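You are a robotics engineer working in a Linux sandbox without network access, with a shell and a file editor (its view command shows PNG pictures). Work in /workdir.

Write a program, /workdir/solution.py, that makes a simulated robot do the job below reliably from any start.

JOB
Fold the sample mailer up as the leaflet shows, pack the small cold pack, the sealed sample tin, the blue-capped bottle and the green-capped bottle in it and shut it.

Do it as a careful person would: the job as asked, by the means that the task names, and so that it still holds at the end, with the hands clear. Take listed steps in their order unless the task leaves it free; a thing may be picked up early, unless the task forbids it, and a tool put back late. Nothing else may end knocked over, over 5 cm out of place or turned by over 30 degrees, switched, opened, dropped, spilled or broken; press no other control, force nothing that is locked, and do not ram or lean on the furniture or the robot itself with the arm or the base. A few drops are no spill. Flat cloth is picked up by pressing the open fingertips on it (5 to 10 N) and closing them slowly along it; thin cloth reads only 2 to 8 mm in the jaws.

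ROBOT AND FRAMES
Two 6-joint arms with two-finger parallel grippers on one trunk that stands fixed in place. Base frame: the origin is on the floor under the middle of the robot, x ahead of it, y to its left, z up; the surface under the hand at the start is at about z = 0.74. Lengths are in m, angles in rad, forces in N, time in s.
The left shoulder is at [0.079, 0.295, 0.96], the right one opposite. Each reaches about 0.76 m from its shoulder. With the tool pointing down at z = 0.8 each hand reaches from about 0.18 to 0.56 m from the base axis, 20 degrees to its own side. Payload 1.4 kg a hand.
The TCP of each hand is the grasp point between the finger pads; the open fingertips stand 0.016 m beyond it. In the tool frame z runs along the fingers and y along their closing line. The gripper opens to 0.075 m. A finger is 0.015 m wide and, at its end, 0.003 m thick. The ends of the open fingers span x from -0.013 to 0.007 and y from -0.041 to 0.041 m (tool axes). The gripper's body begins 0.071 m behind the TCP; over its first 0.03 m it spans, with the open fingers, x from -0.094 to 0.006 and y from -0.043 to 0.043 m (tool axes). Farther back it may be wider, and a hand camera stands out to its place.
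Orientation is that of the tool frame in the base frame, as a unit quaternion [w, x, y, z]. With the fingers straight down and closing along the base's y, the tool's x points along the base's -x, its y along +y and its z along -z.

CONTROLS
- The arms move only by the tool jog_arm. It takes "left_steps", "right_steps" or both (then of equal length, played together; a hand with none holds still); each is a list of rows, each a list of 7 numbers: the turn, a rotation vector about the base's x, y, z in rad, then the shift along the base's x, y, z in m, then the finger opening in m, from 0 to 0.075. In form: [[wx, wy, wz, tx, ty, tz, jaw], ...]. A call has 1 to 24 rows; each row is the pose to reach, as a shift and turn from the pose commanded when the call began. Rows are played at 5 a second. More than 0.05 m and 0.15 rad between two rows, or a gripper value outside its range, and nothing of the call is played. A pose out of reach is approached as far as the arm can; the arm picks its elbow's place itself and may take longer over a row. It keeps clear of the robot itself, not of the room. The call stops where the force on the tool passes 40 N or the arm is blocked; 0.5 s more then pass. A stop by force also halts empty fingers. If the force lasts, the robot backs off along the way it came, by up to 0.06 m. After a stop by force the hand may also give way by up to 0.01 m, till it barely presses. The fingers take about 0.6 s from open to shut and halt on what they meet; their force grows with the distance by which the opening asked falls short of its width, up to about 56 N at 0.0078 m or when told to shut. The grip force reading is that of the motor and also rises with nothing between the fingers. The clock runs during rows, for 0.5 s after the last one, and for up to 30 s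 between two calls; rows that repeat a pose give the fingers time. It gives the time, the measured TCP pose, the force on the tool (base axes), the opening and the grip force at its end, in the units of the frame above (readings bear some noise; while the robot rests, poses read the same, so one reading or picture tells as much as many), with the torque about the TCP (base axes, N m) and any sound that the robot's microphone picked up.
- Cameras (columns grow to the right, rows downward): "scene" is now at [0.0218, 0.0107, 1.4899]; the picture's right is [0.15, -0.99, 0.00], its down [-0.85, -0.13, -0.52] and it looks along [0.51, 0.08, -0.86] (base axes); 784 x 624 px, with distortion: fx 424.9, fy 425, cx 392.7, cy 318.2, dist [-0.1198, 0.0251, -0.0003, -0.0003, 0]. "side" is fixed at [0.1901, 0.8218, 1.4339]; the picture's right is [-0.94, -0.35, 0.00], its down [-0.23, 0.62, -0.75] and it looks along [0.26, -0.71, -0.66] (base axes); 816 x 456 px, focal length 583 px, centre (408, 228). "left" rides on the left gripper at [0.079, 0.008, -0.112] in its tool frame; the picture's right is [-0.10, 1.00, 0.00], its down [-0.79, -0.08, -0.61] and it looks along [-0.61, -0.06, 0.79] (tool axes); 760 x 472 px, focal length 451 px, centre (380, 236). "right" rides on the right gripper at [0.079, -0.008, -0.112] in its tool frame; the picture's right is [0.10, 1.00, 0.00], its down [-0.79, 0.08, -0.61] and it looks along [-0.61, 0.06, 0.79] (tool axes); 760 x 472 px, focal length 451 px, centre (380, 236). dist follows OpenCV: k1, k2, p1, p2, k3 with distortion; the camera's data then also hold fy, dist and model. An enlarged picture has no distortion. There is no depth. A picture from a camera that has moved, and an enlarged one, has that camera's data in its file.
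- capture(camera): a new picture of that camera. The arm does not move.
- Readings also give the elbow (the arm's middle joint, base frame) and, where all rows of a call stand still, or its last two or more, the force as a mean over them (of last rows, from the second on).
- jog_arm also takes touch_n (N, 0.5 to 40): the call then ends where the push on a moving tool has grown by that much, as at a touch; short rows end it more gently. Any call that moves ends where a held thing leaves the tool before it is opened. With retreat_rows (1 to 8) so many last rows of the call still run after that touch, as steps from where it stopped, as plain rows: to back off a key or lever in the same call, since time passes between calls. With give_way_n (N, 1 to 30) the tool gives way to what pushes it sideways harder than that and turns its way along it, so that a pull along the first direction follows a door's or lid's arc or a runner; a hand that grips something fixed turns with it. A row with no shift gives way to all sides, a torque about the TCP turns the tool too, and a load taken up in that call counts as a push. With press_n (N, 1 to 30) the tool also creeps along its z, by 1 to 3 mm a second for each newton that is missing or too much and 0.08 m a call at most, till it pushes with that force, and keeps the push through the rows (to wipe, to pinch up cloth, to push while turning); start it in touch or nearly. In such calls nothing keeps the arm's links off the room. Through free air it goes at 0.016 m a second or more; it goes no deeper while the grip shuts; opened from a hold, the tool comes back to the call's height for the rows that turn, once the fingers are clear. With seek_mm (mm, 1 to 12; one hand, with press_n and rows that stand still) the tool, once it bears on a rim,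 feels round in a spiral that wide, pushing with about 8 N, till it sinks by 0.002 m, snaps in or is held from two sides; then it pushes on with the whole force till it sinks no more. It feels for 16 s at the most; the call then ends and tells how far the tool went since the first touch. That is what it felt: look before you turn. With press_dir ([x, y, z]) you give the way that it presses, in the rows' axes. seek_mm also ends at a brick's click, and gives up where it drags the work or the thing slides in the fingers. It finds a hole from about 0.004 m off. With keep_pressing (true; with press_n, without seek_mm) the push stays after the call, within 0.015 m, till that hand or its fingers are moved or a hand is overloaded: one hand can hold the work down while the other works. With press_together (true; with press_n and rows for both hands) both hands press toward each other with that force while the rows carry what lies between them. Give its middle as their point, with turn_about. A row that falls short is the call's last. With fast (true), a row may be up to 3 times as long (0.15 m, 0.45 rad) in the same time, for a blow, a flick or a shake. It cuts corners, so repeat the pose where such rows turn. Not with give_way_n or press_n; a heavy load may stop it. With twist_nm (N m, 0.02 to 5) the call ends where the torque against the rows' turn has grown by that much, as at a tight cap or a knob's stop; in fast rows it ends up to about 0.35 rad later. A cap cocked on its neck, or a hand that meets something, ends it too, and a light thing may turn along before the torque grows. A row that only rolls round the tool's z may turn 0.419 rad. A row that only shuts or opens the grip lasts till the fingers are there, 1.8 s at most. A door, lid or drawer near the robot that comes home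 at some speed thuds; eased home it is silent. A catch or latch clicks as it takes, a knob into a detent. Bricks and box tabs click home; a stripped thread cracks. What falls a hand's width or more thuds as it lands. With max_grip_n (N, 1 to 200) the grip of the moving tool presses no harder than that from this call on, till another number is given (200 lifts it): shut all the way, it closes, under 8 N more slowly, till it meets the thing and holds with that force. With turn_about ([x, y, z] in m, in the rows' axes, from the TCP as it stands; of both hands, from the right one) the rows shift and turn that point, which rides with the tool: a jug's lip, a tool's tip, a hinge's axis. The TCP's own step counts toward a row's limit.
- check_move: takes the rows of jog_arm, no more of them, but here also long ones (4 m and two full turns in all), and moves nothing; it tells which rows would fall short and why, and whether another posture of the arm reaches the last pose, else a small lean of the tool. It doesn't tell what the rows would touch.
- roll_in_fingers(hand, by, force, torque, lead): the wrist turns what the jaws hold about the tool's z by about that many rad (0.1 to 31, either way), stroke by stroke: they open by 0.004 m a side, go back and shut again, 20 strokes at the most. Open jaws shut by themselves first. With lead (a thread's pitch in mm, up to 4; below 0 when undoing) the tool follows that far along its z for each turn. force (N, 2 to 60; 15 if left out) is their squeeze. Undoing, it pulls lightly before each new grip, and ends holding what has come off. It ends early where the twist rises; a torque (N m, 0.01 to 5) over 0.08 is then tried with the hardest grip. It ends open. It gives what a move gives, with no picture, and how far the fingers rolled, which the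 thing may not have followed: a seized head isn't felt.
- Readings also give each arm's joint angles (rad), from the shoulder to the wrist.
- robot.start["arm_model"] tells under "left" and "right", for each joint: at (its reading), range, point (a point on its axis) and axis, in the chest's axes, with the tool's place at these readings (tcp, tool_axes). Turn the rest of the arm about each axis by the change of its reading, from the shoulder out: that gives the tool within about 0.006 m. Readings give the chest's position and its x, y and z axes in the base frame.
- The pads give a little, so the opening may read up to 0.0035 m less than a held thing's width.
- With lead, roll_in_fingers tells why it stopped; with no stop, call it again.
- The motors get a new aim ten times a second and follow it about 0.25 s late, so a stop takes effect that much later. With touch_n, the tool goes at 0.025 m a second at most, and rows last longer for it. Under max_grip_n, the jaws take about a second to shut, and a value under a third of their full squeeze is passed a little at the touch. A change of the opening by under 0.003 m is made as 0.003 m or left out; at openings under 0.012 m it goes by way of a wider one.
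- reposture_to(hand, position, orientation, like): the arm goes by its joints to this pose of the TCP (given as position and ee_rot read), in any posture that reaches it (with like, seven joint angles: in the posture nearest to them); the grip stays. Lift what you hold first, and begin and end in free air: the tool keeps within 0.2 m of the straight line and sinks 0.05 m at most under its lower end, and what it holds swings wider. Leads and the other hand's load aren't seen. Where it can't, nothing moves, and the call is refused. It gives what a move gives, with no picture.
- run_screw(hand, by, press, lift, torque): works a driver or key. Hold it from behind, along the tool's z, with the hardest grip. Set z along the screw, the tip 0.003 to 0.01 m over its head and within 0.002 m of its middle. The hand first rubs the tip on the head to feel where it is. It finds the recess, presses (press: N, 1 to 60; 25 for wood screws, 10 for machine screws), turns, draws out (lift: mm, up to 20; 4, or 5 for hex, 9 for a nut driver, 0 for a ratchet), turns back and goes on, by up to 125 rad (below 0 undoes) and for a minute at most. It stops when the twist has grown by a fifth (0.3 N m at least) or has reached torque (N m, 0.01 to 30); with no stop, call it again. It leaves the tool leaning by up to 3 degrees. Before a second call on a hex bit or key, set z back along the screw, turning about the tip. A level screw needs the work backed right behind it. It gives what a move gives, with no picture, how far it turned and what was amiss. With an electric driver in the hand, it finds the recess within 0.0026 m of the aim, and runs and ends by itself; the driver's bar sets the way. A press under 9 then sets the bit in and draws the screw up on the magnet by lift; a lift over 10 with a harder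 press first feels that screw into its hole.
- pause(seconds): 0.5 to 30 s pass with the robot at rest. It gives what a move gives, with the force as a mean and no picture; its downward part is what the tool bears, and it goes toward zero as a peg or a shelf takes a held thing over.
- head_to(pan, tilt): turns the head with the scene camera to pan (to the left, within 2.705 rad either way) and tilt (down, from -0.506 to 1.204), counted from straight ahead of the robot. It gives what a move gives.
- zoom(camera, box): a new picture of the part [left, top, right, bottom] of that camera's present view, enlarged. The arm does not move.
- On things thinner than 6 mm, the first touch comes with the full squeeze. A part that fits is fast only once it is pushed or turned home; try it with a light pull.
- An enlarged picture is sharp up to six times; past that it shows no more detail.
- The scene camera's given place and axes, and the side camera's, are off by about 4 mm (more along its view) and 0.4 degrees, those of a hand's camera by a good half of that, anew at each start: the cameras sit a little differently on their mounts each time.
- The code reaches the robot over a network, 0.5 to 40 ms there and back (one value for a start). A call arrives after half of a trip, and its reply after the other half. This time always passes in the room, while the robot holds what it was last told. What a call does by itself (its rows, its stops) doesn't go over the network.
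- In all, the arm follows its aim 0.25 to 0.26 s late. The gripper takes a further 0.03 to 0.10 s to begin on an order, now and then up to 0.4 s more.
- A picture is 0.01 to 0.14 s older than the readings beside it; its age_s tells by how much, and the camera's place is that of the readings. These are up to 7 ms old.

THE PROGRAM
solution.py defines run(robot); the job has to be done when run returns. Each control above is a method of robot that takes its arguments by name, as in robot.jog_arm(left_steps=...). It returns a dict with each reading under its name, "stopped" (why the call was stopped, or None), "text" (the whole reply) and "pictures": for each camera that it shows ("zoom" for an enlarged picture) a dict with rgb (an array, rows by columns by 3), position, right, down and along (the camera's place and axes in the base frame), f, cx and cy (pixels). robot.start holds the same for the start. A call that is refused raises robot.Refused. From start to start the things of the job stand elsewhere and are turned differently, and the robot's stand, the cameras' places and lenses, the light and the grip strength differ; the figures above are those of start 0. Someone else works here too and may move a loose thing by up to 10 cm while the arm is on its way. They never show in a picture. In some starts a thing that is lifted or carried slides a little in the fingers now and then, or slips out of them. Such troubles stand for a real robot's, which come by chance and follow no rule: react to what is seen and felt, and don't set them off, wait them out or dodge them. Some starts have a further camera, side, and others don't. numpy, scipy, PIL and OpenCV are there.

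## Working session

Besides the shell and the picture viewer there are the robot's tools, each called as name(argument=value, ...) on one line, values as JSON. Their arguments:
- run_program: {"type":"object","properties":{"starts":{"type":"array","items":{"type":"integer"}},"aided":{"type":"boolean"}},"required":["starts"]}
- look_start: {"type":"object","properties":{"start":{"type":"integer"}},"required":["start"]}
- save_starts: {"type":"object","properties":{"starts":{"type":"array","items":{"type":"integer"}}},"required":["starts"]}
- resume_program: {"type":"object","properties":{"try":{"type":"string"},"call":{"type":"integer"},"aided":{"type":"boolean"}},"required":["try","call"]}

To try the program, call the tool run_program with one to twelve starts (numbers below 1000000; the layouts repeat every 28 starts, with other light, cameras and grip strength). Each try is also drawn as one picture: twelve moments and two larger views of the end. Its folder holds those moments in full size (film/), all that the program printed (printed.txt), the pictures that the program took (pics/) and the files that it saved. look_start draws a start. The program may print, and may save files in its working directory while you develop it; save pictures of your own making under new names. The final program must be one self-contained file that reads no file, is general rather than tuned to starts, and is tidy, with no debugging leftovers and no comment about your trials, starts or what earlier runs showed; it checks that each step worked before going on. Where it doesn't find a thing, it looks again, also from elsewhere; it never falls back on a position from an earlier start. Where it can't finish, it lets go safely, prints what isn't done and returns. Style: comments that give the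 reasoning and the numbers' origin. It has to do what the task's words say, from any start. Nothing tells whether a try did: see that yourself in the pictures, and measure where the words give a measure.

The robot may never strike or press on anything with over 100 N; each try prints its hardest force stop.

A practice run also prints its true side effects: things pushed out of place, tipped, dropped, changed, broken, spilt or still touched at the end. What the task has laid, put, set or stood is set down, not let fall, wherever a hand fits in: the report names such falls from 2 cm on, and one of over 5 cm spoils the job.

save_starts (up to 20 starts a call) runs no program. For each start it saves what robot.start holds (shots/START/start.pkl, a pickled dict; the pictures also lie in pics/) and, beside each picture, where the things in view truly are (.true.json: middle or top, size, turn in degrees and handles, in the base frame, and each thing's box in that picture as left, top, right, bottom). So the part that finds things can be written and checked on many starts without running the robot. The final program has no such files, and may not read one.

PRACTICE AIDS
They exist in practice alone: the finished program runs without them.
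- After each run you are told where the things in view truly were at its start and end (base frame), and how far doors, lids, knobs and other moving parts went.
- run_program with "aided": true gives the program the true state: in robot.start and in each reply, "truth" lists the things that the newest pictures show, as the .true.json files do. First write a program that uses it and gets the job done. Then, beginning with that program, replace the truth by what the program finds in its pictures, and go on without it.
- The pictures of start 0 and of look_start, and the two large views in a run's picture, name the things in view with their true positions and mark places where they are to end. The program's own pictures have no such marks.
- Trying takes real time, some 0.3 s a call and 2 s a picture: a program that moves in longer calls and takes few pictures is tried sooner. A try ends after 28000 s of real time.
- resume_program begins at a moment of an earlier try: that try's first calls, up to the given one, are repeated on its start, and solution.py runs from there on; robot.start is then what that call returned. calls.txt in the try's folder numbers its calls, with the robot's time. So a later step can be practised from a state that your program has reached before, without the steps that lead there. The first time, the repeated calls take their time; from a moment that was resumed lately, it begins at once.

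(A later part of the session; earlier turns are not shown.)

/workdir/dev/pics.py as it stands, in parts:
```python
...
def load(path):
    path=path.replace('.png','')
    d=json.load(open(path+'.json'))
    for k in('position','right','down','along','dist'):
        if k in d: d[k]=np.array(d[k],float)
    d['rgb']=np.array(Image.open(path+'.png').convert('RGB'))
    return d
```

```bash
cd /workdir && ls -la . dev runs && cat dev/core.py
```

```text
.:
total 60
drwxr-xr-x  8 agent agent  4096 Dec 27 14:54 .
drwxr-xr-x 22 root  root   4096 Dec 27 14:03 ..
drwxr-xr-x  2 agent agent  4096 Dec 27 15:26 __pycache__
drwxr-xr-x  2 agent agent  4096 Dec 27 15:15 dev
drwxr-xr-x  2 agent agent  4096 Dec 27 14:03 pics
drwxr-xr-x 14 agent agent  4096 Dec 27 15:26 runs
drwxr-xr-x 16 agent agent  4096 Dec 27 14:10 shots
-rw-r--r--  1 agent agent 21375 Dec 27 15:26 solution.py
drwxr-xr-x  3 agent agent  4096 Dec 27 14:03 start0

dev:
total 68
drwxr-xr-x 2 agent agent  4096 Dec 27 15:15 .
drwxr-xr-x 8 agent agent  4096 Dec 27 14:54 ..
-rw-r--r-- 1 agent agent  4353 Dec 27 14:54 blank.py
-rwxr-xr-x 1 agent agent   119 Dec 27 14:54 build.sh
-rw-r--r-- 1 agent agent 12443 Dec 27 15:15 core.py
-rw-r--r-- 1 agent agent  1480 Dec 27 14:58 dbg.py
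-rw-r--r-- 1 agent agent  1046 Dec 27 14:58 e_cal.py
-rw-r--r-- 1 agent agent  2003 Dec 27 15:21 e_head.py
-rw-r--r-- 1 agent agent  4110 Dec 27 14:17 lib0.py
-rw-r--r-- 1 agent agent   612 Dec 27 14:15 mont.py
-rw-r--r-- 1 agent agent   311 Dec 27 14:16 pics.py
-rw-r--r-- 1 agent agent  3225 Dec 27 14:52 pnp.py

runs:
total 56
drwxr-xr-x 14 agent agent 4096 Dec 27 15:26 .
drwxr-xr-x  8 agent agent 4096 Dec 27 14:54 ..
drwxr-xr-x  4 agent agent 4096 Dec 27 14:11 002_start0
drwxr-xr-x  4 agent agent 4096 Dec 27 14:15 003_start0
drwxr-xr-x  4 agent agent 4096 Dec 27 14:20 004_start0
drwxr-xr-x  4 agent agent 4096 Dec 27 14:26 005_start0
drwxr-xr-x  4 agent agent 4096 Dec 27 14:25 005_start7
drwxr-xr-x  4 agent agent 4096 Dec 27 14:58 006_start0
drwxr-xr-x  4 agent agent 4096 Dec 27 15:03 007_start0
drwxr-xr-x  4 agent agent 4096 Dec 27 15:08 008_start0
drwxr-xr-x  4 agent agent 4096 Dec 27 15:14 009_start0
drwxr-xr-x  4 agent agent 4096 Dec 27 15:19 010_start0
drwxr-xr-x  4 agent agent 4096 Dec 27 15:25 011_start0
drwxr-xr-x  3 agent agent 4096 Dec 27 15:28 012_start0
import cv2
import numpy as np
from scipy.spatial.transform import Rotation

TABLE = 0.74
BOARD = 0.003
SIDE = {'left': 1, 'right': -1}
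DOWN = np.diag([-1.0, 1.0, -1.0])
TIP = np.array([0.0, 0.0, 0.016])


def rot(w):
    return cv2.Rodrigues(np.asarray(w, float))[0]


def rotvec(R):
    return Rotation.from_matrix(R).as_rotvec()


def rx(deg):
    return rot([np.radians(deg), 0, 0])


def ry(deg):
    return rot([0, np.radians(deg), 0])


def rz(deg):
    return rot([0, 0, np.radians(deg)])


def from_quat(q):
    return Rotation.from_quat([q[1], q[2], q[3], q[0]]).as_matrix()


def to_quat(R):
    x, y, z, w = Rotation.from_matrix(R).as_quat()
    return [float(w), float(x), float(y), float(z)]


def unit(v):
    v = np.asarray(v, float)
    return v / np.linalg.norm(v, axis=-1, keepdims=True)


def skew(v):
    return np.array([[0, -v[2], v[1]], [v[2], 0, -v[0]], [-v[1], v[0], 0]])


def orthonormal(M):
    u, _, v = np.linalg.svd(M)
    return u @ v


class Failed(Exception):
    """A step that can't be done."""


# ---------------------------------------------------------------- cameras

class View:
    """A picture with its camera; c is the camera's place, R its axes (right, down, along)."""

    def __init__(self, pic):
        self.rgb = pic['rgb']
        self.c = np.array(pic['position'], float)
        self.R = orthonormal(np.array([pic['right'], pic['down'], pic['along']], float).T)
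        self.f = np.array([pic['f'], pic.get('fy', pic['f'])])
        self.centre = np.array([pic['cx'], pic['cy']])
        self.dist = np.array(pic['dist'] if pic.get('dist') is not None else [0.0] * 5)

    def project(self, P, c=None, R=None):
        d = (np.asarray(P) - (self.c if c is None else c)) @ (self.R if R is None else R)
        u = d[..., :2] / np.maximum(d[..., 2:], 1e-3)
        if self.dist.any():
            # The tangential terms are worth under 0.2 px and are left out.
            r = np.minimum((u * u).sum(-1, keepdims=True), 2.5)
            u = u * (1 + r * (self.dist[0] + r * (self.dist[1] + r * self.dist[4])))
        return u * self.f + self.centre

    def on_plane(self, uv, z):
        d = u = (np.asarray(uv, float) - self.centre) / self.f
        for _ in range(8):
            r = (u * u).sum(-1, keepdims=True)
            u = d / (1 + r * (self.dist[0] + r * (self.dist[1] + r * self.dist[4])))
        ray = np.concatenate([u, np.ones_like(u[..., :1])], -1) @ self.R.T
        return self.c + ray * (z - self.c[2]) / ray[..., 2:]

    def sample(self, image, uv, border=0):
        uv = (uv - 0.5).astype(np.float32)
        return cv2.remap(image, uv[..., 0], uv[..., 1], cv2.INTER_LINEAR, borderValue=border)


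# ---------------------------------------------------------------- arms

JOINTS = [0, 1, 3, 4, 5, 6]
DEAD_BAND = np.array([0.0045, 0.016, 0.010, 0.008, 0.008, 0.007])
STIFFNESS = np.array([80.0, 80.0, 80.0, 10.0, 10.0, 10.0])


class Arm:
    def __init__(self, name, start):
        m = start['arm_model'][name]
        chest = np.array(start['chest position'])
        self.name, self.side = name, SIDE[name]
        self.q0 = np.array(m['at'])[JOINTS]
        self.limits = np.array(m['range'])[JOINTS]
        self.points = np.array(m['point'])[JOINTS] + chest
        self.axes = unit(np.array(m['axis'])[JOINTS])
        self.p0 = np.array(m['tcp']) + chest
        self.R0 = orthonormal(np.array(m['tool_axes']).T)
        # joint offsets, base shift and turn, camera shift and turn, sag of joints 2-4
        self.prior = np.array([0.03] * 6 + [0.015] * 3 + [0.008] * 3 + [0.003] * 3 + [0.005] * 3 + [0.006] * 3)
        self.cal = np.zeros(21)
        self.sights = []
        self.lag = np.zeros(6)
        self.bias = np.zeros(6)
        self.jaw = 0.075
        self.read(start)
        self.cmd = self.p_read, self.R_read
        self.q_aim = self.q.copy()
        self.aim = self.pose()

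    def read(self, reply):
        self.q = np.array(reply[self.name + '_joint angles'])[JOINTS]
        self.p_read = np.array(reply[self.name + '_position'])
        self.R_read = from_quat(reply[self.name + '_ee_rot'])
        self.width = reply[self.name + '_gripper_width']
        self.force = np.array(reply[self.name + '_wrist_force'])

    def chain(self, q):
        """The TCP's pose by the maker's model, and each joint's axis and point."""
        R, t = np.eye(3), np.zeros(3)
        axes, points = np.empty((6, 3)), np.empty((6, 3))
        for i in range(6):
            axes[i], points[i] = R @ self.axes[i], R @ self.points[i] + t
            R = R @ rot(self.axes[i] * (q[i] - self.q0[i]))
            t = points[i] - R @ self.points[i]
        return R @ self.p0 + t, R @ self.R0, axes, points

    def tip(self, q, cal=None):
        """The true pose of the shut fingertips at the readings q, and its Jacobian."""
        cal = self.cal if cal is None else cal
        p, R, axes, points = self.chain(q + cal[:6])
        hand = p + R @ [-0.04, 0, -0.11]
        p = p + R @ TIP
        J = np.r_[np.cross(axes, p - points).T, axes.T]
        reach = np.cross(axes[1], [0, 0, -1.0])
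        sag = J[:, 1:4] @ (cal[18:] * -10 * ((hand - points[1:4]) @ reach))
        B = rot(cal[9:12])
        p = self.points[0] + cal[6:9] + B @ (p + sag[:3] - self.points[0])
        return p, B @ rot(sag[3:]) @ R, J

    def pose(self):
        return self.tip(self.q)[:2]

    def solve(self, p, R, q=None):
        """Joint readings that put the fingertips at p, R, and by how much they miss it."""
        q = (self.q_aim if q is None else q).copy()
        low, high = self.limits[:, 0] + 0.06, self.limits[:, 1] - 0.06
        for _ in range(40):
            x, Q, J = self.tip(q)
            e = np.r_[p - x, 0.1 * cv2.Rodrigues(R @ Q.T)[0].ravel()]
            if np.linalg.norm(e) < 1e-4:
                break
            J[3:] *= 0.1
            g = J.T @ e
            J[:, ((q <= low) & (g < 0)) | ((q >= high) & (g > 0))] = 0
            d = np.linalg.solve(J.T @ J + 2e-5 * np.eye(6), J.T @ e)
            if np.abs(d).max() < 1e-4:
                break
            q = np.clip(q + d * min(1, 0.4 / np.abs(d).max()), low, high)
        return q, np.linalg.norm(e)

    def camera(self, mount, q, cal=None):
        cal = self.cal if cal is None else cal
        p, R, _ = self.tip(q, cal)
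        return p + R @ (mount[0] + cal[12:15]), R @ rot(cal[15:18]) @ mount[1]

    def mount(self, view):
        """The hand camera's stated pose in the frame of the fingertips."""
        return self.R_read.T @ (view.c - self.p_read) - TIP, self.R_read.T @ view.R

    def calibrate(self):
        def errors(cal):
            out = []
            for q, mount, c, R, root in self.sights:
                c1, R1 = self.camera(mount, q, cal)
                out.append(root @ np.r_[c1 - c, cv2.Rodrigues(R1 @ R.T)[0].ravel()])
            return np.array(out)
        for k in range(4):
            e = errors(self.cal)
            w = 1 / np.sqrt(1 + (e * e).sum(1) / 12) if k else np.ones(len(e))
            J = np.stack([(errors(self.cal + d) - e) / 1e-5 for d in 1e-5 * np.eye(21)], -1)
            J = (J * w[:, None, None]).reshape(-1, 21)
            self.cal -= np.linalg.solve(J.T @ J + np.diag(self.prior ** -2.0),
                                        J.T @ (e * w[:, None]).ravel() + self.cal / self.prior ** 2)
        self.q_aim = self.q.copy()
        self.aim = self.pose()
        return np.linalg.norm(errors(self.cal), axis=1)

    def command(self, p, R, force=None):
        """The pose to command so that the fingertips go to p, R and push with force."""
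        q, miss = self.solve(p, R)
        if miss > 0.01:
            print('  miss', self.name, round(miss, 3), q.round(2))
        self.lag = np.clip(self.lag + 4 * (q - self.q_aim), -DEAD_BAND, DEAD_BAND)
        self.q_aim, self.aim = q, (p, R)
        q = q + self.lag + self.bias
        if force is not None:
            q = q + self.tip(self.q_aim)[2][:3].T @ force / STIFFNESS
        return self.chain(np.clip(q, self.limits[:, 0] + 0.02, self.limits[:, 1] - 0.02))[:2]


class Rig:
    def __init__(self, robot):
        self.robot = robot
        self.reply = robot.start
        self.left, self.right = self.arms = [Arm(n, robot.start) for n in SIDE]
        self.sounds = []
        for a in self.arms:
            a.push = np.zeros(3)

    def take(self, reply):
        self.reply = reply
        for a in self.arms:
            a.read(reply)
        for line in reply['text'].split('\n'):
            if not line.startswith(('left_', 'right_', 'time', 'chest', 'head', 'left joints', 'right joints', 'stops so far')):
                print('  reply:', line)
        return reply

    def pause(self, seconds=0.5):
        self.take(self.robot.pause(seconds=seconds))

    def reposture(self, arm, p, R):
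        q, _ = arm.solve(p, R)
        x, Q = arm.chain(q)[:2]
        self.take(self.robot.reposture_to(hand=arm.name, position=x.tolist(), orientation=to_quat(Q)))
        arm.cmd, arm.q_aim, arm.aim = (x, Q), q, (p, R)
        arm.lag = np.clip(q - arm.q, -DEAD_BAND, DEAD_BAND)

    def move(self, paths, speed=0.15, hold=0, **options):
        """paths: {arm: [(p, R, jaw, push), ...]}; the arms reach their n-th points together."""
        rows = {a: [] for a in paths}
        for k in range(max(len(p) for p in paths.values())):
            legs, n = {}, 1
            for a, path in paths.items():
                p, R, jaw, push = (*path[min(k, len(path) - 1)], None, None, None)[:4]
                p0, R0 = a.aim
                p = p0 if p is None else np.asarray(p, float)
                w = np.zeros(3) if R is None else rotvec(R @ R0.T)
                push = np.zeros(3) if push is None else np.asarray(push, float)
                legs[a] = p0, p - p0, R0, w, a.jaw, a.jaw if jaw is None else jaw, a.push, push
                n = max(n, np.linalg.norm(p - p0) / (0.2 * speed), np.linalg.norm(w) / 0.11,
                        np.linalg.norm(push - a.push) / 3)
            n = int(np.ceil(n - 1e-6))
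            for a, (p0, d, R0, w, j0, j1, f0, f1) in legs.items():
                for t in np.arange(1, n + 1) / n:
                    rows[a].append((*a.command(p0 + t * d, rot(t * w) @ R0, f0 + t * (f1 - f0)), j0 + t * (j1 - j0)))
                a.jaw, a.push = j1, f1
        for a in rows:
            rows[a] += rows[a][-1:] * hold
        return self.play(rows, **options)

    def play(self, rows, **options):
        fine = {a: [] for a in rows}
        last = {a: a.cmd for a in rows}
        for k in range(len(next(iter(rows.values())))):
            d = {a: (rows[a][k][0] - last[a][0], rotvec(rows[a][k][1] @ last[a][1].T)) for a in rows}
            n = int(max(max(np.linalg.norm(t) / 0.049, np.linalg.norm(w) / 0.147) for t, w in d.values())) + 1
            for a, (t, w) in d.items():
                fine[a] += [(last[a][0] + t * i / n, rot(w * i / n) @ last[a][1], rows[a][k][2]) for i in range(1, n + 1)]
                last[a] = rows[a][k][:2]
        for k in range(0, len(next(iter(fine.values()))), 24):
            steps = {}
            for a, part in fine.items():
                part = part[k:k + 24]
                steps[a.name + '_steps'] = [[*rotvec(R @ a.cmd[1].T).tolist(), *(p - a.cmd[0]).tolist(),
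                                             float(np.clip(jaw, 0, 0.075))] for p, R, jaw in part]
                a.cmd = part[-1][:2]
            reply = self.take(self.robot.jog_arm(**steps, **options))
            if reply['stopped']:
                print('  stopped:', reply['stopped'])
                return False
        return True

    def go(self, arm, p=None, R=None, jaw=None, push=None, **options):
        return self.move({arm: [(p, R, jaw, push)]}, **options)

    def settle(self, *arms, within=0.0015, tries=3):
        """Creep up on the aim: each joint that is off gets the full lead over its friction."""
        for _ in range(tries):
            off = [a for a in arms if np.linalg.norm(a.pose()[0] - a.aim[0]) > within]
            if not off:
                return
            for a in off:
                e = a.q_aim - a.q
                want = np.where(np.abs(e) > 0.0015, np.sign(e) * DEAD_BAND, a.lag)
                same = want * a.lag > 0.5 * DEAD_BAND ** 2
                a.bias = np.clip(a.bias + np.where(same, 0.8, 0.4) * e, -0.06, 0.06)
                a.lag = want
            self.move({a: [(None, None, None, a.push)] for a in off}, hold=1)
```

```bash
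cd /workdir && cat dev/blank.py dev/dbg.py dev/e_cal.py dev/e_head.py dev/build.sh dev/mont.py
```

```text
# ---------------------------------------------------------------- the flat blank
OUTLINE = [
    [(-108.3, 0), (-109.8, 5.6), (-113.8, 9.6), (-119.3, 11.2), (-119.3, 100.2)],
    [(-117.1, 100.2), (-116, 124.8), (-101.6, 150), (-60.5, 150)],
    [(-55.6, 152), (-55.6, 168.7)], [(-51.9, 168.7), (-47.8, 237)],
    [(47.8, 237), (51.9, 168.7)], [(55.5, 168.7), (55.5, 152)],
    [(61.5, 150), (101.6, 150), (116, 124.8), (117.1, 100.2)],
    [(124.3, 103), (128.3, 112), (134.2, 120.8), (142.2, 129.8), (153, 139), (166.6, 148.3), (198.3, 148.3),
     (218.3, 93.3)],
    [(224.5, 87.7), (262, 87.7), (270, 86.2), (277.6, 81.4), (282.4, 74.2), (284, 65.8), (284, 0)],
    [(17, 94.5), (40, 94.5), (40, 99), (17, 99), (17, 94.5)],
    [(-40, 94.5), (-17, 94.5), (-17, 99), (-40, 99), (-40, 94.5)]]


def outline_samples(step=3.0):
    P, N = [], []
    for k, line in enumerate(OUTLINE):
        for a, b in zip(np.array(line[:-1], float), np.array(line[1:], float)):
            length = np.linalg.norm(b - a)
            d = (b - a) / length
            n = max(1, int((length - 2) / step))
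            for t in (np.arange(n) + 0.5) / n:
                p = a + d * (1 + t * (length - 2))
                for s in (1, -1):
                    P.append([p[0] / 1000, s * p[1] / 1000, BOARD])
                    N.append([-d[1], s * d[0], 0])
    return np.array(P), np.array(N)


EDGE_POINTS, EDGE_NORMALS = outline_samples()


def card_maps(rgb):
    """How card-coloured each pixel is (0 to 1), and where the robot's black parts hide the view."""
    f = cv2.GaussianBlur(rgb.astype(np.float32), (0, 0), 0.8)
    brown, light = f[..., 0] - 0.5 * (f[..., 1] + f[..., 2]), f.mean(2)
    card = brown > 0.6 * np.percentile(brown, 99)
    brown /= max(np.median(brown[card]), 1.0)
    box = np.ones((7, 7), np.uint8)
    dark = ((light < 0.5 * np.median(light[card])) & (brown < 0.3)).astype(np.uint8)
    return np.clip(brown, 0, 1), cv2.dilate(cv2.morphologyEx(dark, cv2.MORPH_OPEN, box), box).astype(np.float32)


def fit_camera(view, P, N, radii=(60, 40, 25, 12, 6, 4, 3)):
    """The camera pose at which the edge points P (outward normals N) lie on the card's edges."""
    card, dark = card_maps(view.rgb)
    c, R = view.c, view.R
    for r in np.repeat(radii, 2):
        uv = view.project(P, c, R)
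        along = view.project(P + 1e-3 * np.cross([0, 0, 1], N), c, R) - uv
        n = unit(np.c_[along[:, 1], -along[:, 0]] + 1e-9)
        n *= np.sign((n * (view.project(P + 1e-3 * N, c, R) - uv)).sum(1))[:, None]
        ds = max(0.5, r / 20)
        s = np.arange(-r - 2 * ds, r + 2.1 * ds, ds)
        line = uv[:, None] + s[None, :, None] * n[:, None]
        g, hidden = view.sample(card, line), view.sample(dark, line, 1) > 0
        cross = (g[:, :-1] >= 0.5) & (g[:, 1:] < 0.5) & ~hidden[:, :-1] & ~hidden[:, 1:]
        at = s[:-1] + ds * (g[:, :-1] - 0.5) / np.maximum(g[:, :-1] - g[:, 1:], 1e-6)
        ok = cross.any(1) & ((P - c) @ R[:, 2] > 0.03)
        y = at[np.arange(len(P)), np.argmin(np.where(cross, np.abs(at), 1e9), 1)][ok]
        J = np.stack([((view.project(P[ok], c + e[:3], rot(e[3:]) @ R) - uv[ok]) * n[ok]).sum(1) / 1e-5
                      for e in 1e-5 * np.eye(6)], 1)
        w = np.ones(len(y))
        for _ in range(5):
            H = J.T @ (J * w[:, None])
            x = np.linalg.solve(H + r * r * np.diag([1e3] * 3 + [10.0] * 3), J.T @ (w * y))
            w = 1 / (1 + ((y - J @ x) / (r / 5)) ** 2) ** 2
        c, R = c + x[:3], rot(x[3:]) @ R
    seen = ~hidden.any(1)
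    return c, R, H, int((np.abs(y) < 1.5).sum()), int(seen.sum())


def sight(rig, arm, origin, Rm):
    rig.pause()
    view = View(rig.robot.capture(camera=arm.name)['pictures'][arm.name])
    mount = arm.mount(view)
    view.c, view.R = arm.camera(mount, arm.q)
    c, R, H, good, seen = fit_camera(view, origin + EDGE_POINTS @ Rm.T, EDGE_NORMALS @ Rm.T)
    print('sight', arm.name, good, seen, ((c - view.c) * 1000).round(1), np.degrees(rotvec(R @ view.R.T)).round(1))
    if good < 80 or good < 0.7 * seen:
        return False
    # The model's own scatter (0.6 mm, 0.002 rad at the hand) comes on top of the fit's.
    cov = 10 * np.linalg.inv(H + np.eye(6)) + np.diag([0.0006 ** 2] * 3 + [0.002 ** 2] * 3)
    arm.sights.append((arm.q.copy(), mount, c, R, np.linalg.cholesky(np.linalg.inv(cov)).T))
    return True

import pickle, os, glob
np.set_printoptions(precision=4, suppress=True, linewidth=200)
def save_state(obj, name):
    _reg()
    rig = getattr(obj, 'rig', obj); robot = rig.robot; rig.robot = None; rep = rig.reply; rig.reply = None
    pickle.dump(obj, open(f'state_{name}.pkl', 'wb')); rig.robot = robot; rig.reply = rep
    print('CHECKPOINT', name, 'time', rep['time'])
def load_state(robot, path):
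    _reg()
    obj = pickle.load(open(path, 'rb')); rig = getattr(obj, 'rig', obj); rig.robot = robot; rig.reply = robot.start
    return obj
def zoom_at(robot, cam, view, P, half):
    u, v = view.project(P); H, W = view.rgb.shape[:2]; a = half; b = half * H / W
    u = np.clip(u, a, W - a); v = np.clip(v, b, H - b)
    return robot.zoom(camera=cam, box=[int(u - a), int(v - b), int(u + a), int(v + b)])
def short(n): return ''.join(w[0] for w in n[14:].split()).upper() if n[14:] not in ('lid',) else 'lid'
def tr(r):
    t = r.get('truth', []); m = [x for x in t if x['name'] == 'sample mailer']
    return (f"{m[0]['centre']} y{m[0]['yaw'] + 90} t{m[0]['tilt']} " if m else '') + ' '.join(f"{short(x['name'])}={x['now']:.0f}" for x in sorted(t, key=lambda x: x['name']) if 'now' in x and abs(x['now']) > 0.6)
import sys, types
def _reg():
    m = types.ModuleType('devmod'); m.__dict__.update(globals()); sys.modules['devmod'] = m
    for v in list(globals().values()):
        if isinstance(v, type) and v.__module__ in ('<run_path>', 'devmod'): v.__module__ = 'devmod'
def run(robot):
    rig=Rig(robot); L,R=rig.arms
    t=[t for t in robot.start['truth'] if t['name']=='sample mailer'][0]
    o=np.array([*t['centre'][:2],0.74]); Rm=rz(t['yaw']+90)
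    rig.scene=View(robot.start['pictures']['scene']); rig.sidev=View(robot.start['pictures']['side']); rig.o=o; rig.Rm=Rm
    for a in rig.arms: rig.reposture(a,np.array([0.3,0.4*a.side,0.96]),DOWN)
    for a in rig.arms:
        s=a.side
        for k,(x,y,z,roll,pitch,yaw) in enumerate([(-.03,.12,.10,0,-15,20),(-.04,.06,.07,35,-10,0),(0,.12,.07,40,0,60),(.02,.04,.08,10,-35,40),(-.07,.0,.07,0,0,-20),(-.06,.1,.07,0,-30,90),(0.02,.1,.06,20,-40,-10)]):
            rig.go(a,o+[x,y*s,z],rx(-s*roll)@ry(pitch)@rz(-s*yaw)@DOWN,0.0,speed=0.2)
            e=(a.pose()[0]-a.aim[0])*1000; rig.settle(a); print('err',e.round(1),((a.pose()[0]-a.aim[0])*1000).round(1),(a.bias*1000).round(0))
            if sight(rig,a,o,Rm): res=a.calibrate()
        print(res.round(1),(a.cal*1000).round(1))
        rig.go(a,[0.33,0.36*s,0.9],DOWN,speed=0.2)
    save_state(rig,'cal')
def setup(robot,path):
    global rig,L,R,o,Rm,M,loc
    rig=load_state(robot,path); L,R=rig.arms; o,Rm=rig.o,rig.Rm
    M=lambda x,y,z: o+Rm@np.array([x,y,z])/1000
    loc=lambda p: (Rm.T@(p-o)*1000).round(1)
def look(tag,cam='side',at=(0,100,30),half=150,arm=None):
    a=arm or L
    if cam in('left','right'): r=rig.robot.capture(camera=cam)
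    else: r=zoom_at(rig.robot,cam,rig.sidev if cam=='side' else rig.scene,M(*at),half)
    print(tag,'L',loc(L.pose()[0]),'R',loc(R.pose()[0]),'F',a.force,tr(r))
def lift(a,hinge,out,Lp,Q,f=4,upto=40):
    hinge=np.array(hinge,float); out=np.array(out,float); P=lambda r,z: M(*(hinge+out*r),z); n=Rm@[*out,0]
    rig.go(a,P(Lp+12,30),Q,0.0); rig.go(a,P(Lp+10,5)); rig.settle(a)
    rig.go(a,P(Lp+9,1),push=[0,0,-2],speed=0.02)
    rig.go(a,P(Lp+2,1),push=-f*n+[0,0,-1.5],speed=0.02,hold=2)
    rig.move({a:[(P(Lp*np.cos(t)+2,Lp*np.sin(t)+1),None,None,-f*n*(1-t)) for t in np.radians(np.arange(8,upto+1,8))]},speed=0.025)
    return P
def trial(a,hinge,out,Lp,Q,jaw,f,zs=(6,12,20,28),sp=0.02):
    hinge=np.array(hinge,float); out=np.array(out,float); n=Rm@[*out,0]
    sy=np.sign(Q[:,1]@n); oy=np.array([0,sy*(jaw/2 if jaw else -.003),0]); off=Q@oy
    P=lambda r,z: M(*(hinge+out*r),z)-off
    def fin():
        p=loc(a.pose()[0]+a.pose()[1]@oy); return np.array([(p[:2]-hinge)@out,p[2]]).round(1)
    rig.go(a,P(Lp+12,30),Q,jaw); rig.go(a,P(Lp+8,5)); rig.settle(a)
    rig.go(a,P(Lp+7,1),push=[0,0,-2],speed=0.02); log=[fin()]
    rig.go(a,P(Lp,1),push=-f*n+[0,0,-1.5],speed=0.02,hold=2); log.append(fin())
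    rig.robot.zoom(camera=a.name,box=[230,60,530,246])
    for z in zs:
        rig.go(a,P(np.sqrt(Lp*Lp-z*z),z),push=-f*n,speed=sp); log.append(fin())
    r=rig.robot.capture(camera=a.name); print(jaw,f,*log,tr(r)[22:],end=' ')
    rig.go(a,P(Lp+15,zs[-1])); r=rig.robot.capture(camera=a.name); print('->',tr(r)[22:])
    rig.go(a,P(Lp+15,55)); rig.go(a,P(Lp-8,55)); rig.go(a,P(Lp-12,35)); rig.go(a,P(Lp-8,3),push=[0,0,-3]); rig.go(a,P(Lp-8,30))
#!/bin/bash
cd /workdir; cat dev/core.py dev/blank.py dev/dbg.py "$@" > solution.py; python3 -m py_compile solution.py
import sys
from PIL import Image, ImageDraw
# usage: mont.py cols width files...
cols=int(sys.argv[1]); w=int(sys.argv[2]); fs=sys.argv[3:]
ims=[Image.open(f).convert('RGB') for f in fs]
ims=[i.resize((w,int(i.size[1]*w/i.size[0])),Image.LANCZOS) for i in ims]
rows=[ims[k:k+cols] for k in range(0,len(ims),cols)]
H=sum(max(i.size[1] for i in r) for r in rows)
W=Image.new('RGB',(cols*w,H)); y=0; k=0
for r in rows:
    for c,i in enumerate(r):
        W.paste(i,(c*w,y)); ImageDraw.Draw(W).text((c*w+3,y+3),fs[k].split('/')[-1][:-4],fill=(255,255,0)); k+=1
    y+=max(i.size[1] for i in r)
W.save('/tmp/m.png')
```

View /workdir/start0/pics/000_scene.png

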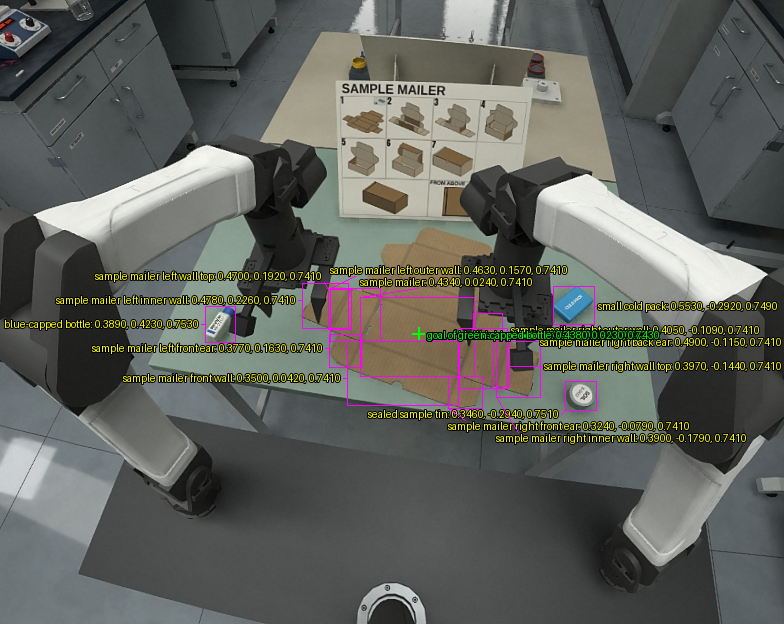

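View /workdir/start0/pics/000_side.png

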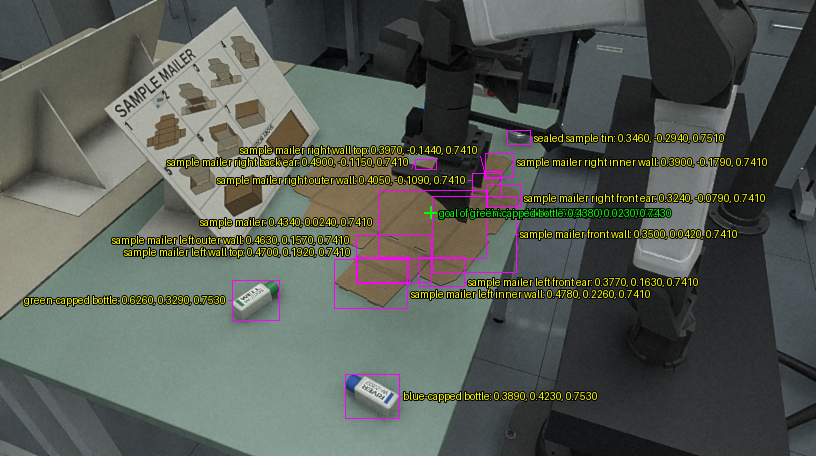

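```bash
cd /workdir && ls pics runs/00*/pics | head -80; ls shots/0 shots/0/pics; cat shots/0/pics/000_scene.true.json | head -80
```

```text
pics:

runs/002_start0/pics:
000_left.json
000_left.png
000_right.json
000_right.png
000_scene.json
000_scene.png
000_side.json
000_side.png
001_zoom.json
001_zoom.png
002_zoom.json
002_zoom.png
003_zoom.json
003_zoom.png
004_zoom.json
004_zoom.png
005_zoom.json
005_zoom.png
007_scene.json
007_scene.png
008_zoom.json
008_zoom.png
009_zoom.json
009_zoom.png

runs/003_start0/pics:
000_left.json
000_left.png
000_right.json
000_right.png
000_scene.json
000_scene.png
000_side.json
000_side.png
002_scene.json
002_scene.png
003_zoom.json
003_zoom.png
004_zoom.json
004_zoom.png
005_zoom.json
005_zoom.png
006_zoom.json
006_zoom.png
007_zoom.json
007_zoom.png
008_zoom.json
008_zoom.png
011_zoom.json
011_zoom.png
012_zoom.json
012_zoom.png
013_left.json
013_left.png
016_zoom.json
016_zoom.png
017_zoom.json
017_zoom.png
018_left.json
018_left.png
022_zoom.json
022_zoom.png
023_zoom.json
023_zoom.png
024_left.json
024_left.png
027_zoom.json
027_zoom.png
028_zoom.json
028_zoom.png
029_left.json
029_left.png
033_zoom.json
033_zoom.png
034_zoom.json
034_zoom.png
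035_left.json
shots/0:
pics
start.pkl

shots/0/pics:
000_left.json
000_left.png
000_left.true.json
000_right.json
000_right.png
000_right.true.json
000_scene.json
000_scene.png
000_scene.true.json
000_side.json
000_side.png
000_side.true.json
{"time_s": 0.0, "things": [{"name": "sample mailer", "centre": [0.434, 0.024, 0.741], "size": [0.206, 0.108, 0.003], "yaw": -102.0, "tilt": 0, "foot_top_z": [0.74, 0.743], "box": [360, 297, 474, 376]}, {"name": "small cold pack", "centre": [0.553, -0.292, 0.749], "size": [0.085, 0.05, 0.018], "yaw": -42.0, "tilt": 0, "foot_top_z": [0.74, 0.758], "box": [553, 286, 594, 324]}, {"name": "sample mailer inside", "top": [0.438, 0.023, 0.743], "size": [0.162, 0.081], "yaw": -102.0}, {"name": "sealed sample tin", "centre": [0.346, -0.294, 0.751], "size": [0.05, 0.05, 0.022], "yaw": 144.0, "tilt": 0, "foot_top_z": [0.74, 0.762], "box": [565, 381, 596, 410]}, {"name": "blue-capped bottle", "centre": [0.389, 0.423, 0.753], "size": [0.074, 0.026, 0.026], "yaw": -12.0, "tilt": 0, "foot_top_z": [0.74, 0.766], "box": [205, 306, 235, 342]}, {"name": "green-capped bottle", "centre": [0.626, 0.329, 0.753], "size": [0.074, 0.026, 0.026], "yaw": -111.0, "tilt": 0, "foot_top_z": [0.74, 0.766]}, {"name": "sample mailer right front ear", "centre": [0.324, -0.079, 0.741], "handles": [[0.324, -0.098, 0.741]], "moves": "turns", "axis": [-0.98, 0.21, 0.0], "pivot": [0.327, -0.055, 0.741], "now": -0.0, "shut_open": [90.0, 0.0], "box": [448, 376, 482, 408]}, {"name": "sample mailer left front ear", "centre": [0.377, 0.163, 0.741], "handles": [[0.385, 0.18, 0.741]], "moves": "turns", "axis": [0.98, -0.21, 0.0], "pivot": [0.37, 0.14, 0.741], "now": -0.0, "shut_open": [90.0, 0.0], "box": [329, 334, 361, 367]}, {"name": "sample mailer right outer wall", "centre": [0.405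, -0.109, 0.741], "moves": "turns", "axis": [-0.98, 0.21, 0.0], "pivot": [0.412, -0.077, 0.741], "now": -0.0, "shut_open": [90.0, 0.0], "box": [459, 328, 507, 388]}, {"name": "sample mailer right wall top", "centre": [0.397, -0.144, 0.741], "moves": "turns", "axis": [-0.98, 0.21, 0.0], "pivot": [0.398, -0.141, 0.741], "now": 0.0, "shut_open": [90.0, 0.0], "box": [493, 341, 509, 386]}, {"name": "sample mailer right inner wall", "centre": [0.39, -0.179, 0.741], "handles": [[0.384, -0.202, 0.741]], "moves": "turns", "axis": [-0.98, 0.21, 0.0], "pivot": [0.396, -0.147, 0.741], "now": 0.0, "shut_open": [90.0, 0.0], "box": [496, 341, 540, 397]}, {"name": "sample mailer front wall", "centre": [0.35, 0.042, 0.741], "moves": "turns", "axis": [0.21, 0.98, 0.0], "pivot": [0.381, 0.035, 0.741], "now": 0.0, "shut_open": [90.0, 0.0], "box": [347, 341, 458, 405]}, {"name": "sample mailer left wall top", "centre": [0.47, 0.192, 0.741], "moves": "turns", "axis": [0.98, -0.21, 0.0], "pivot": [0.47, 0.188, 0.741], "now": 0.0, "shut_open": [90.0, 0.0], "box": [328, 289, 351, 329]}, {"name": "sample mailer left outer wall", "centre": [0.463, 0.157, 0.741], "moves": "turns", "axis": [0.98, -0.21, 0.0], "pivot": [0.456, 0.125, 0.741], "now": -0.0, "shut_open": [90.0, 0.0], "box": [330, 288, 380, 341]}, {"name": "sample mailer left inner wall", "centre": [0.478, 0.226, 0.741], "handles": [[0.483, 0.25, 0.741]], "moves": "turns", "axis": [0.98, -0.21, 0.0], "pivot": [0.471, 0.195, 0.741], "now": 0.0, "shut_open": [90.0, 0.0], "box": [302, 283, 348, 328]}, {"name": "sample mailer right back ear", "centre": [0.49, -0.115, 0.741], "handles": [[0.483, -0.132, 0.741]], "moves": "turns", "axis": [-0.98, 0.21, 0.0], "pivot": [0.498, -0.092, 0.741], "now": 0.0, "shut_open": [90.0, 0.0], "box": [473, 313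, 502, 335]}]}
```

```bash
cd /workdir && ls runs/002_start0/pics runs/012_start0 runs/012_start0/pics runs/011_start0/film; python3 dev/mont.py 2 784 runs/002_start0/pics/00{1,2,3,4}_zoom.png
```

```text
runs/002_start0/pics:
000_left.json
000_left.png
000_right.json
000_right.png
000_scene.json
000_scene.png
000_side.json
000_side.png
001_zoom.json
001_zoom.png
002_zoom.json
002_zoom.png
003_zoom.json
003_zoom.png
004_zoom.json
004_zoom.png
005_zoom.json
005_zoom.png
007_scene.json
007_scene.png
008_zoom.json
008_zoom.png
009_zoom.json
009_zoom.png

runs/011_start0/film:
00_81s.png
01_92s.png
02_97s.png
03_108s.png
04_114s.png
05_127s.png
06_134s.png
07_150s.png
08_158s.png
09_178s.png
10_188s.png
11_206s.png

runs/012_start0:
calls.txt
film
film.png
k.pkl
printed.txt
solution.pyls: cannot access 'runs/012_start0/pics': No such file or directory
```

View /tmp/m.png

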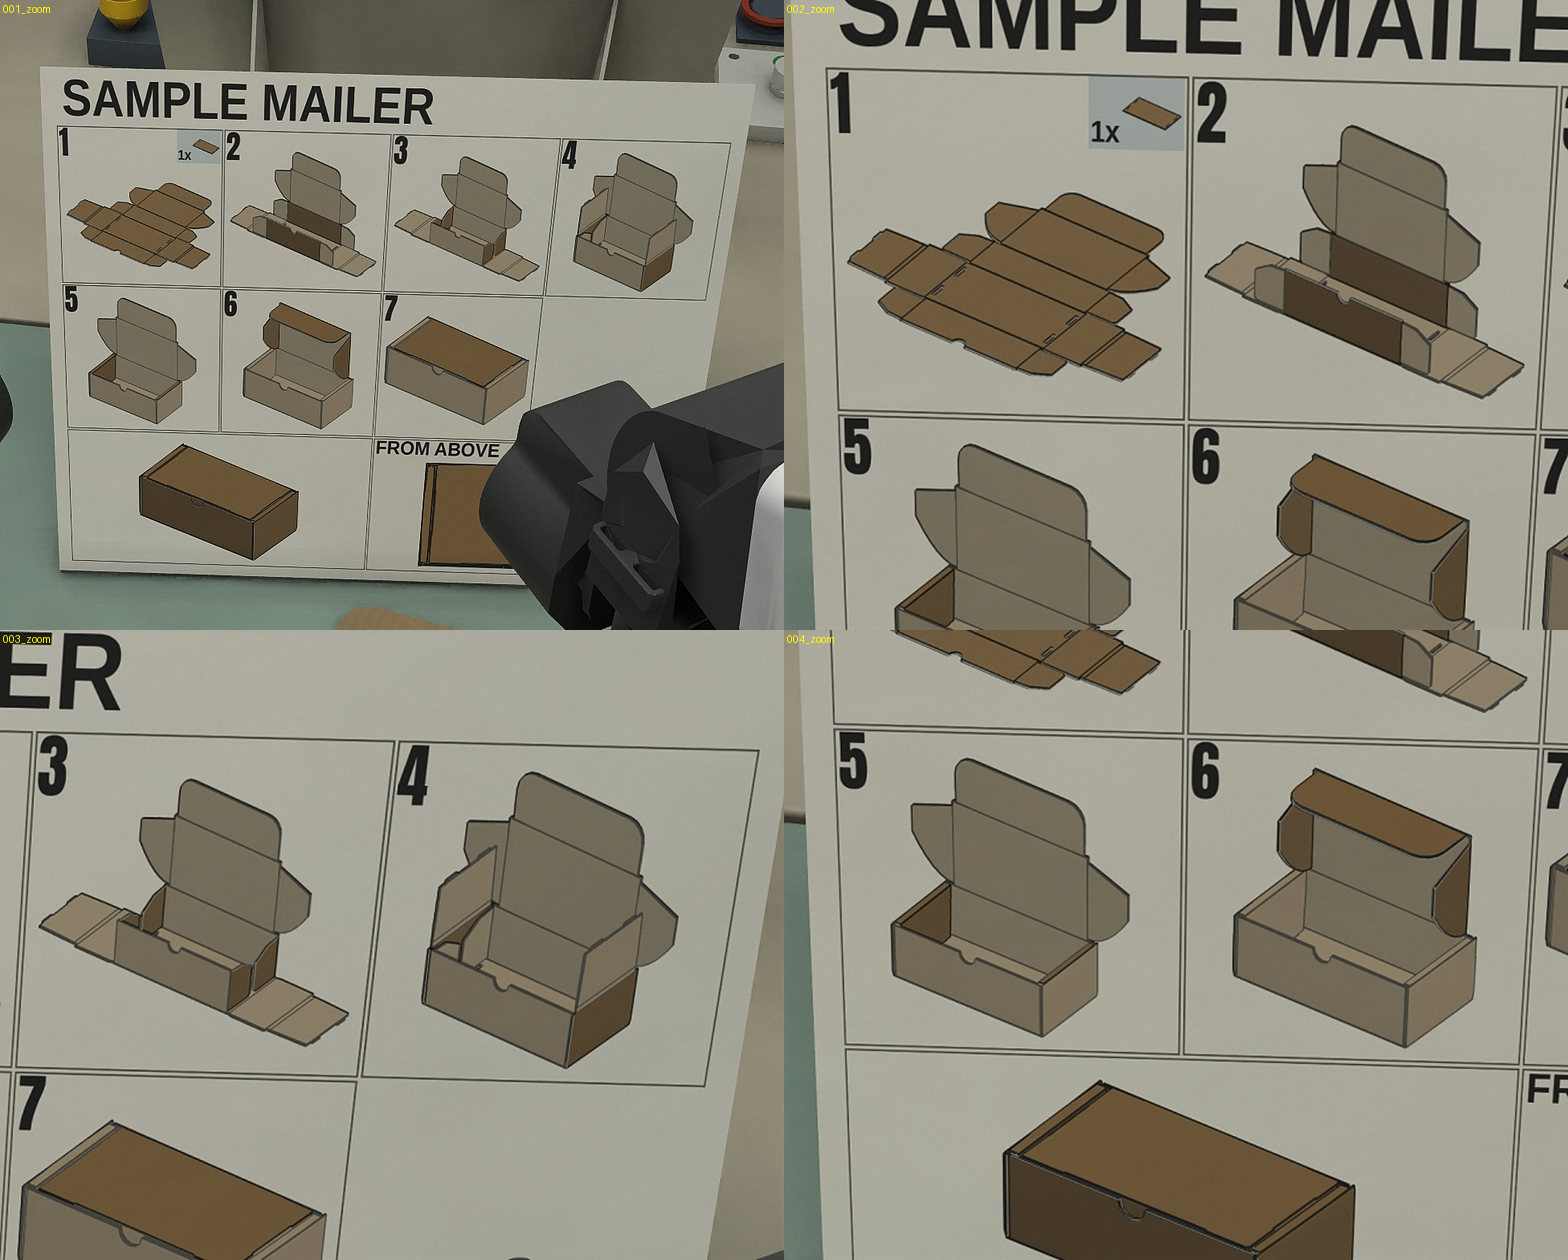

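```bash
cd /workdir && python3 dev/mont.py 2 784 runs/011_start0/film/0{1,3,5,8}_*.png; python3 - <<'E'
import pickle,numpy as np
s=pickle.load(open('shots/0/start.pkl','rb'))
np.set_printoptions(precision=4,suppress=True,linewidth=200)
for k,v in s['arm_model']['left'].items(): print(k,np.array(v))
print([k for k in s])
E
```

```text
at [0.2693 0.2196 0.     1.6956 1.2488 1.5781 0.2667]
range [[-2.5831  3.0194]
 [-1.5359  2.0595]
 [ 0.      0.    ]
 [ 0.0349  3.0543]
 [-1.5359  1.5359]
 [ 0.0349  3.1067]
 [-2.0595  2.0595]]
point [[ 0.06    0.3    -0.0409]
 [ 0.0793  0.2947  0.    ]
 [ 0.0793  0.2947  0.    ]
 [ 0.1347  0.2794  0.2577]
 [ 0.3766  0.2126  0.2314]
 [ 0.413   0.2026  0.1566]
 [ 0.3743  0.2135  0.1222]]
axis [[ 0.      0.     -1.    ]
 [ 0.266   0.964   0.    ]
 [ 0.      0.      0.    ]
 [ 0.266   0.964   0.    ]
 [ 0.266   0.964   0.    ]
 [ 0.9637 -0.2659 -0.0224]
 [ 0.0196 -0.0131  0.9997]]
slides [False False False False False False False]
tcp [ 0.3277  0.2154 -0.0079]
tool_axes [[-0.9998  0.0025  0.0196]
 [ 0.0028  0.9999  0.013 ]
 [-0.0196  0.0131 -0.9997]]
['stopped', 'text', 'time', 'left_position', 'left_ee_rot', 'left_wrist_force', 'left_torque', 'left_gripper_width', 'left_gripper_force', 'left_joint angles', 'left_elbow', 'right_position', 'right_ee_rot', 'right_wrist_force', 'right_torque', 'right_gripper_width', 'right_gripper_force', 'right_joint angles', 'right_elbow', 'chest position', 'chest axes', 'head pan, tilt', 'pictures', 'arm_model']
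```

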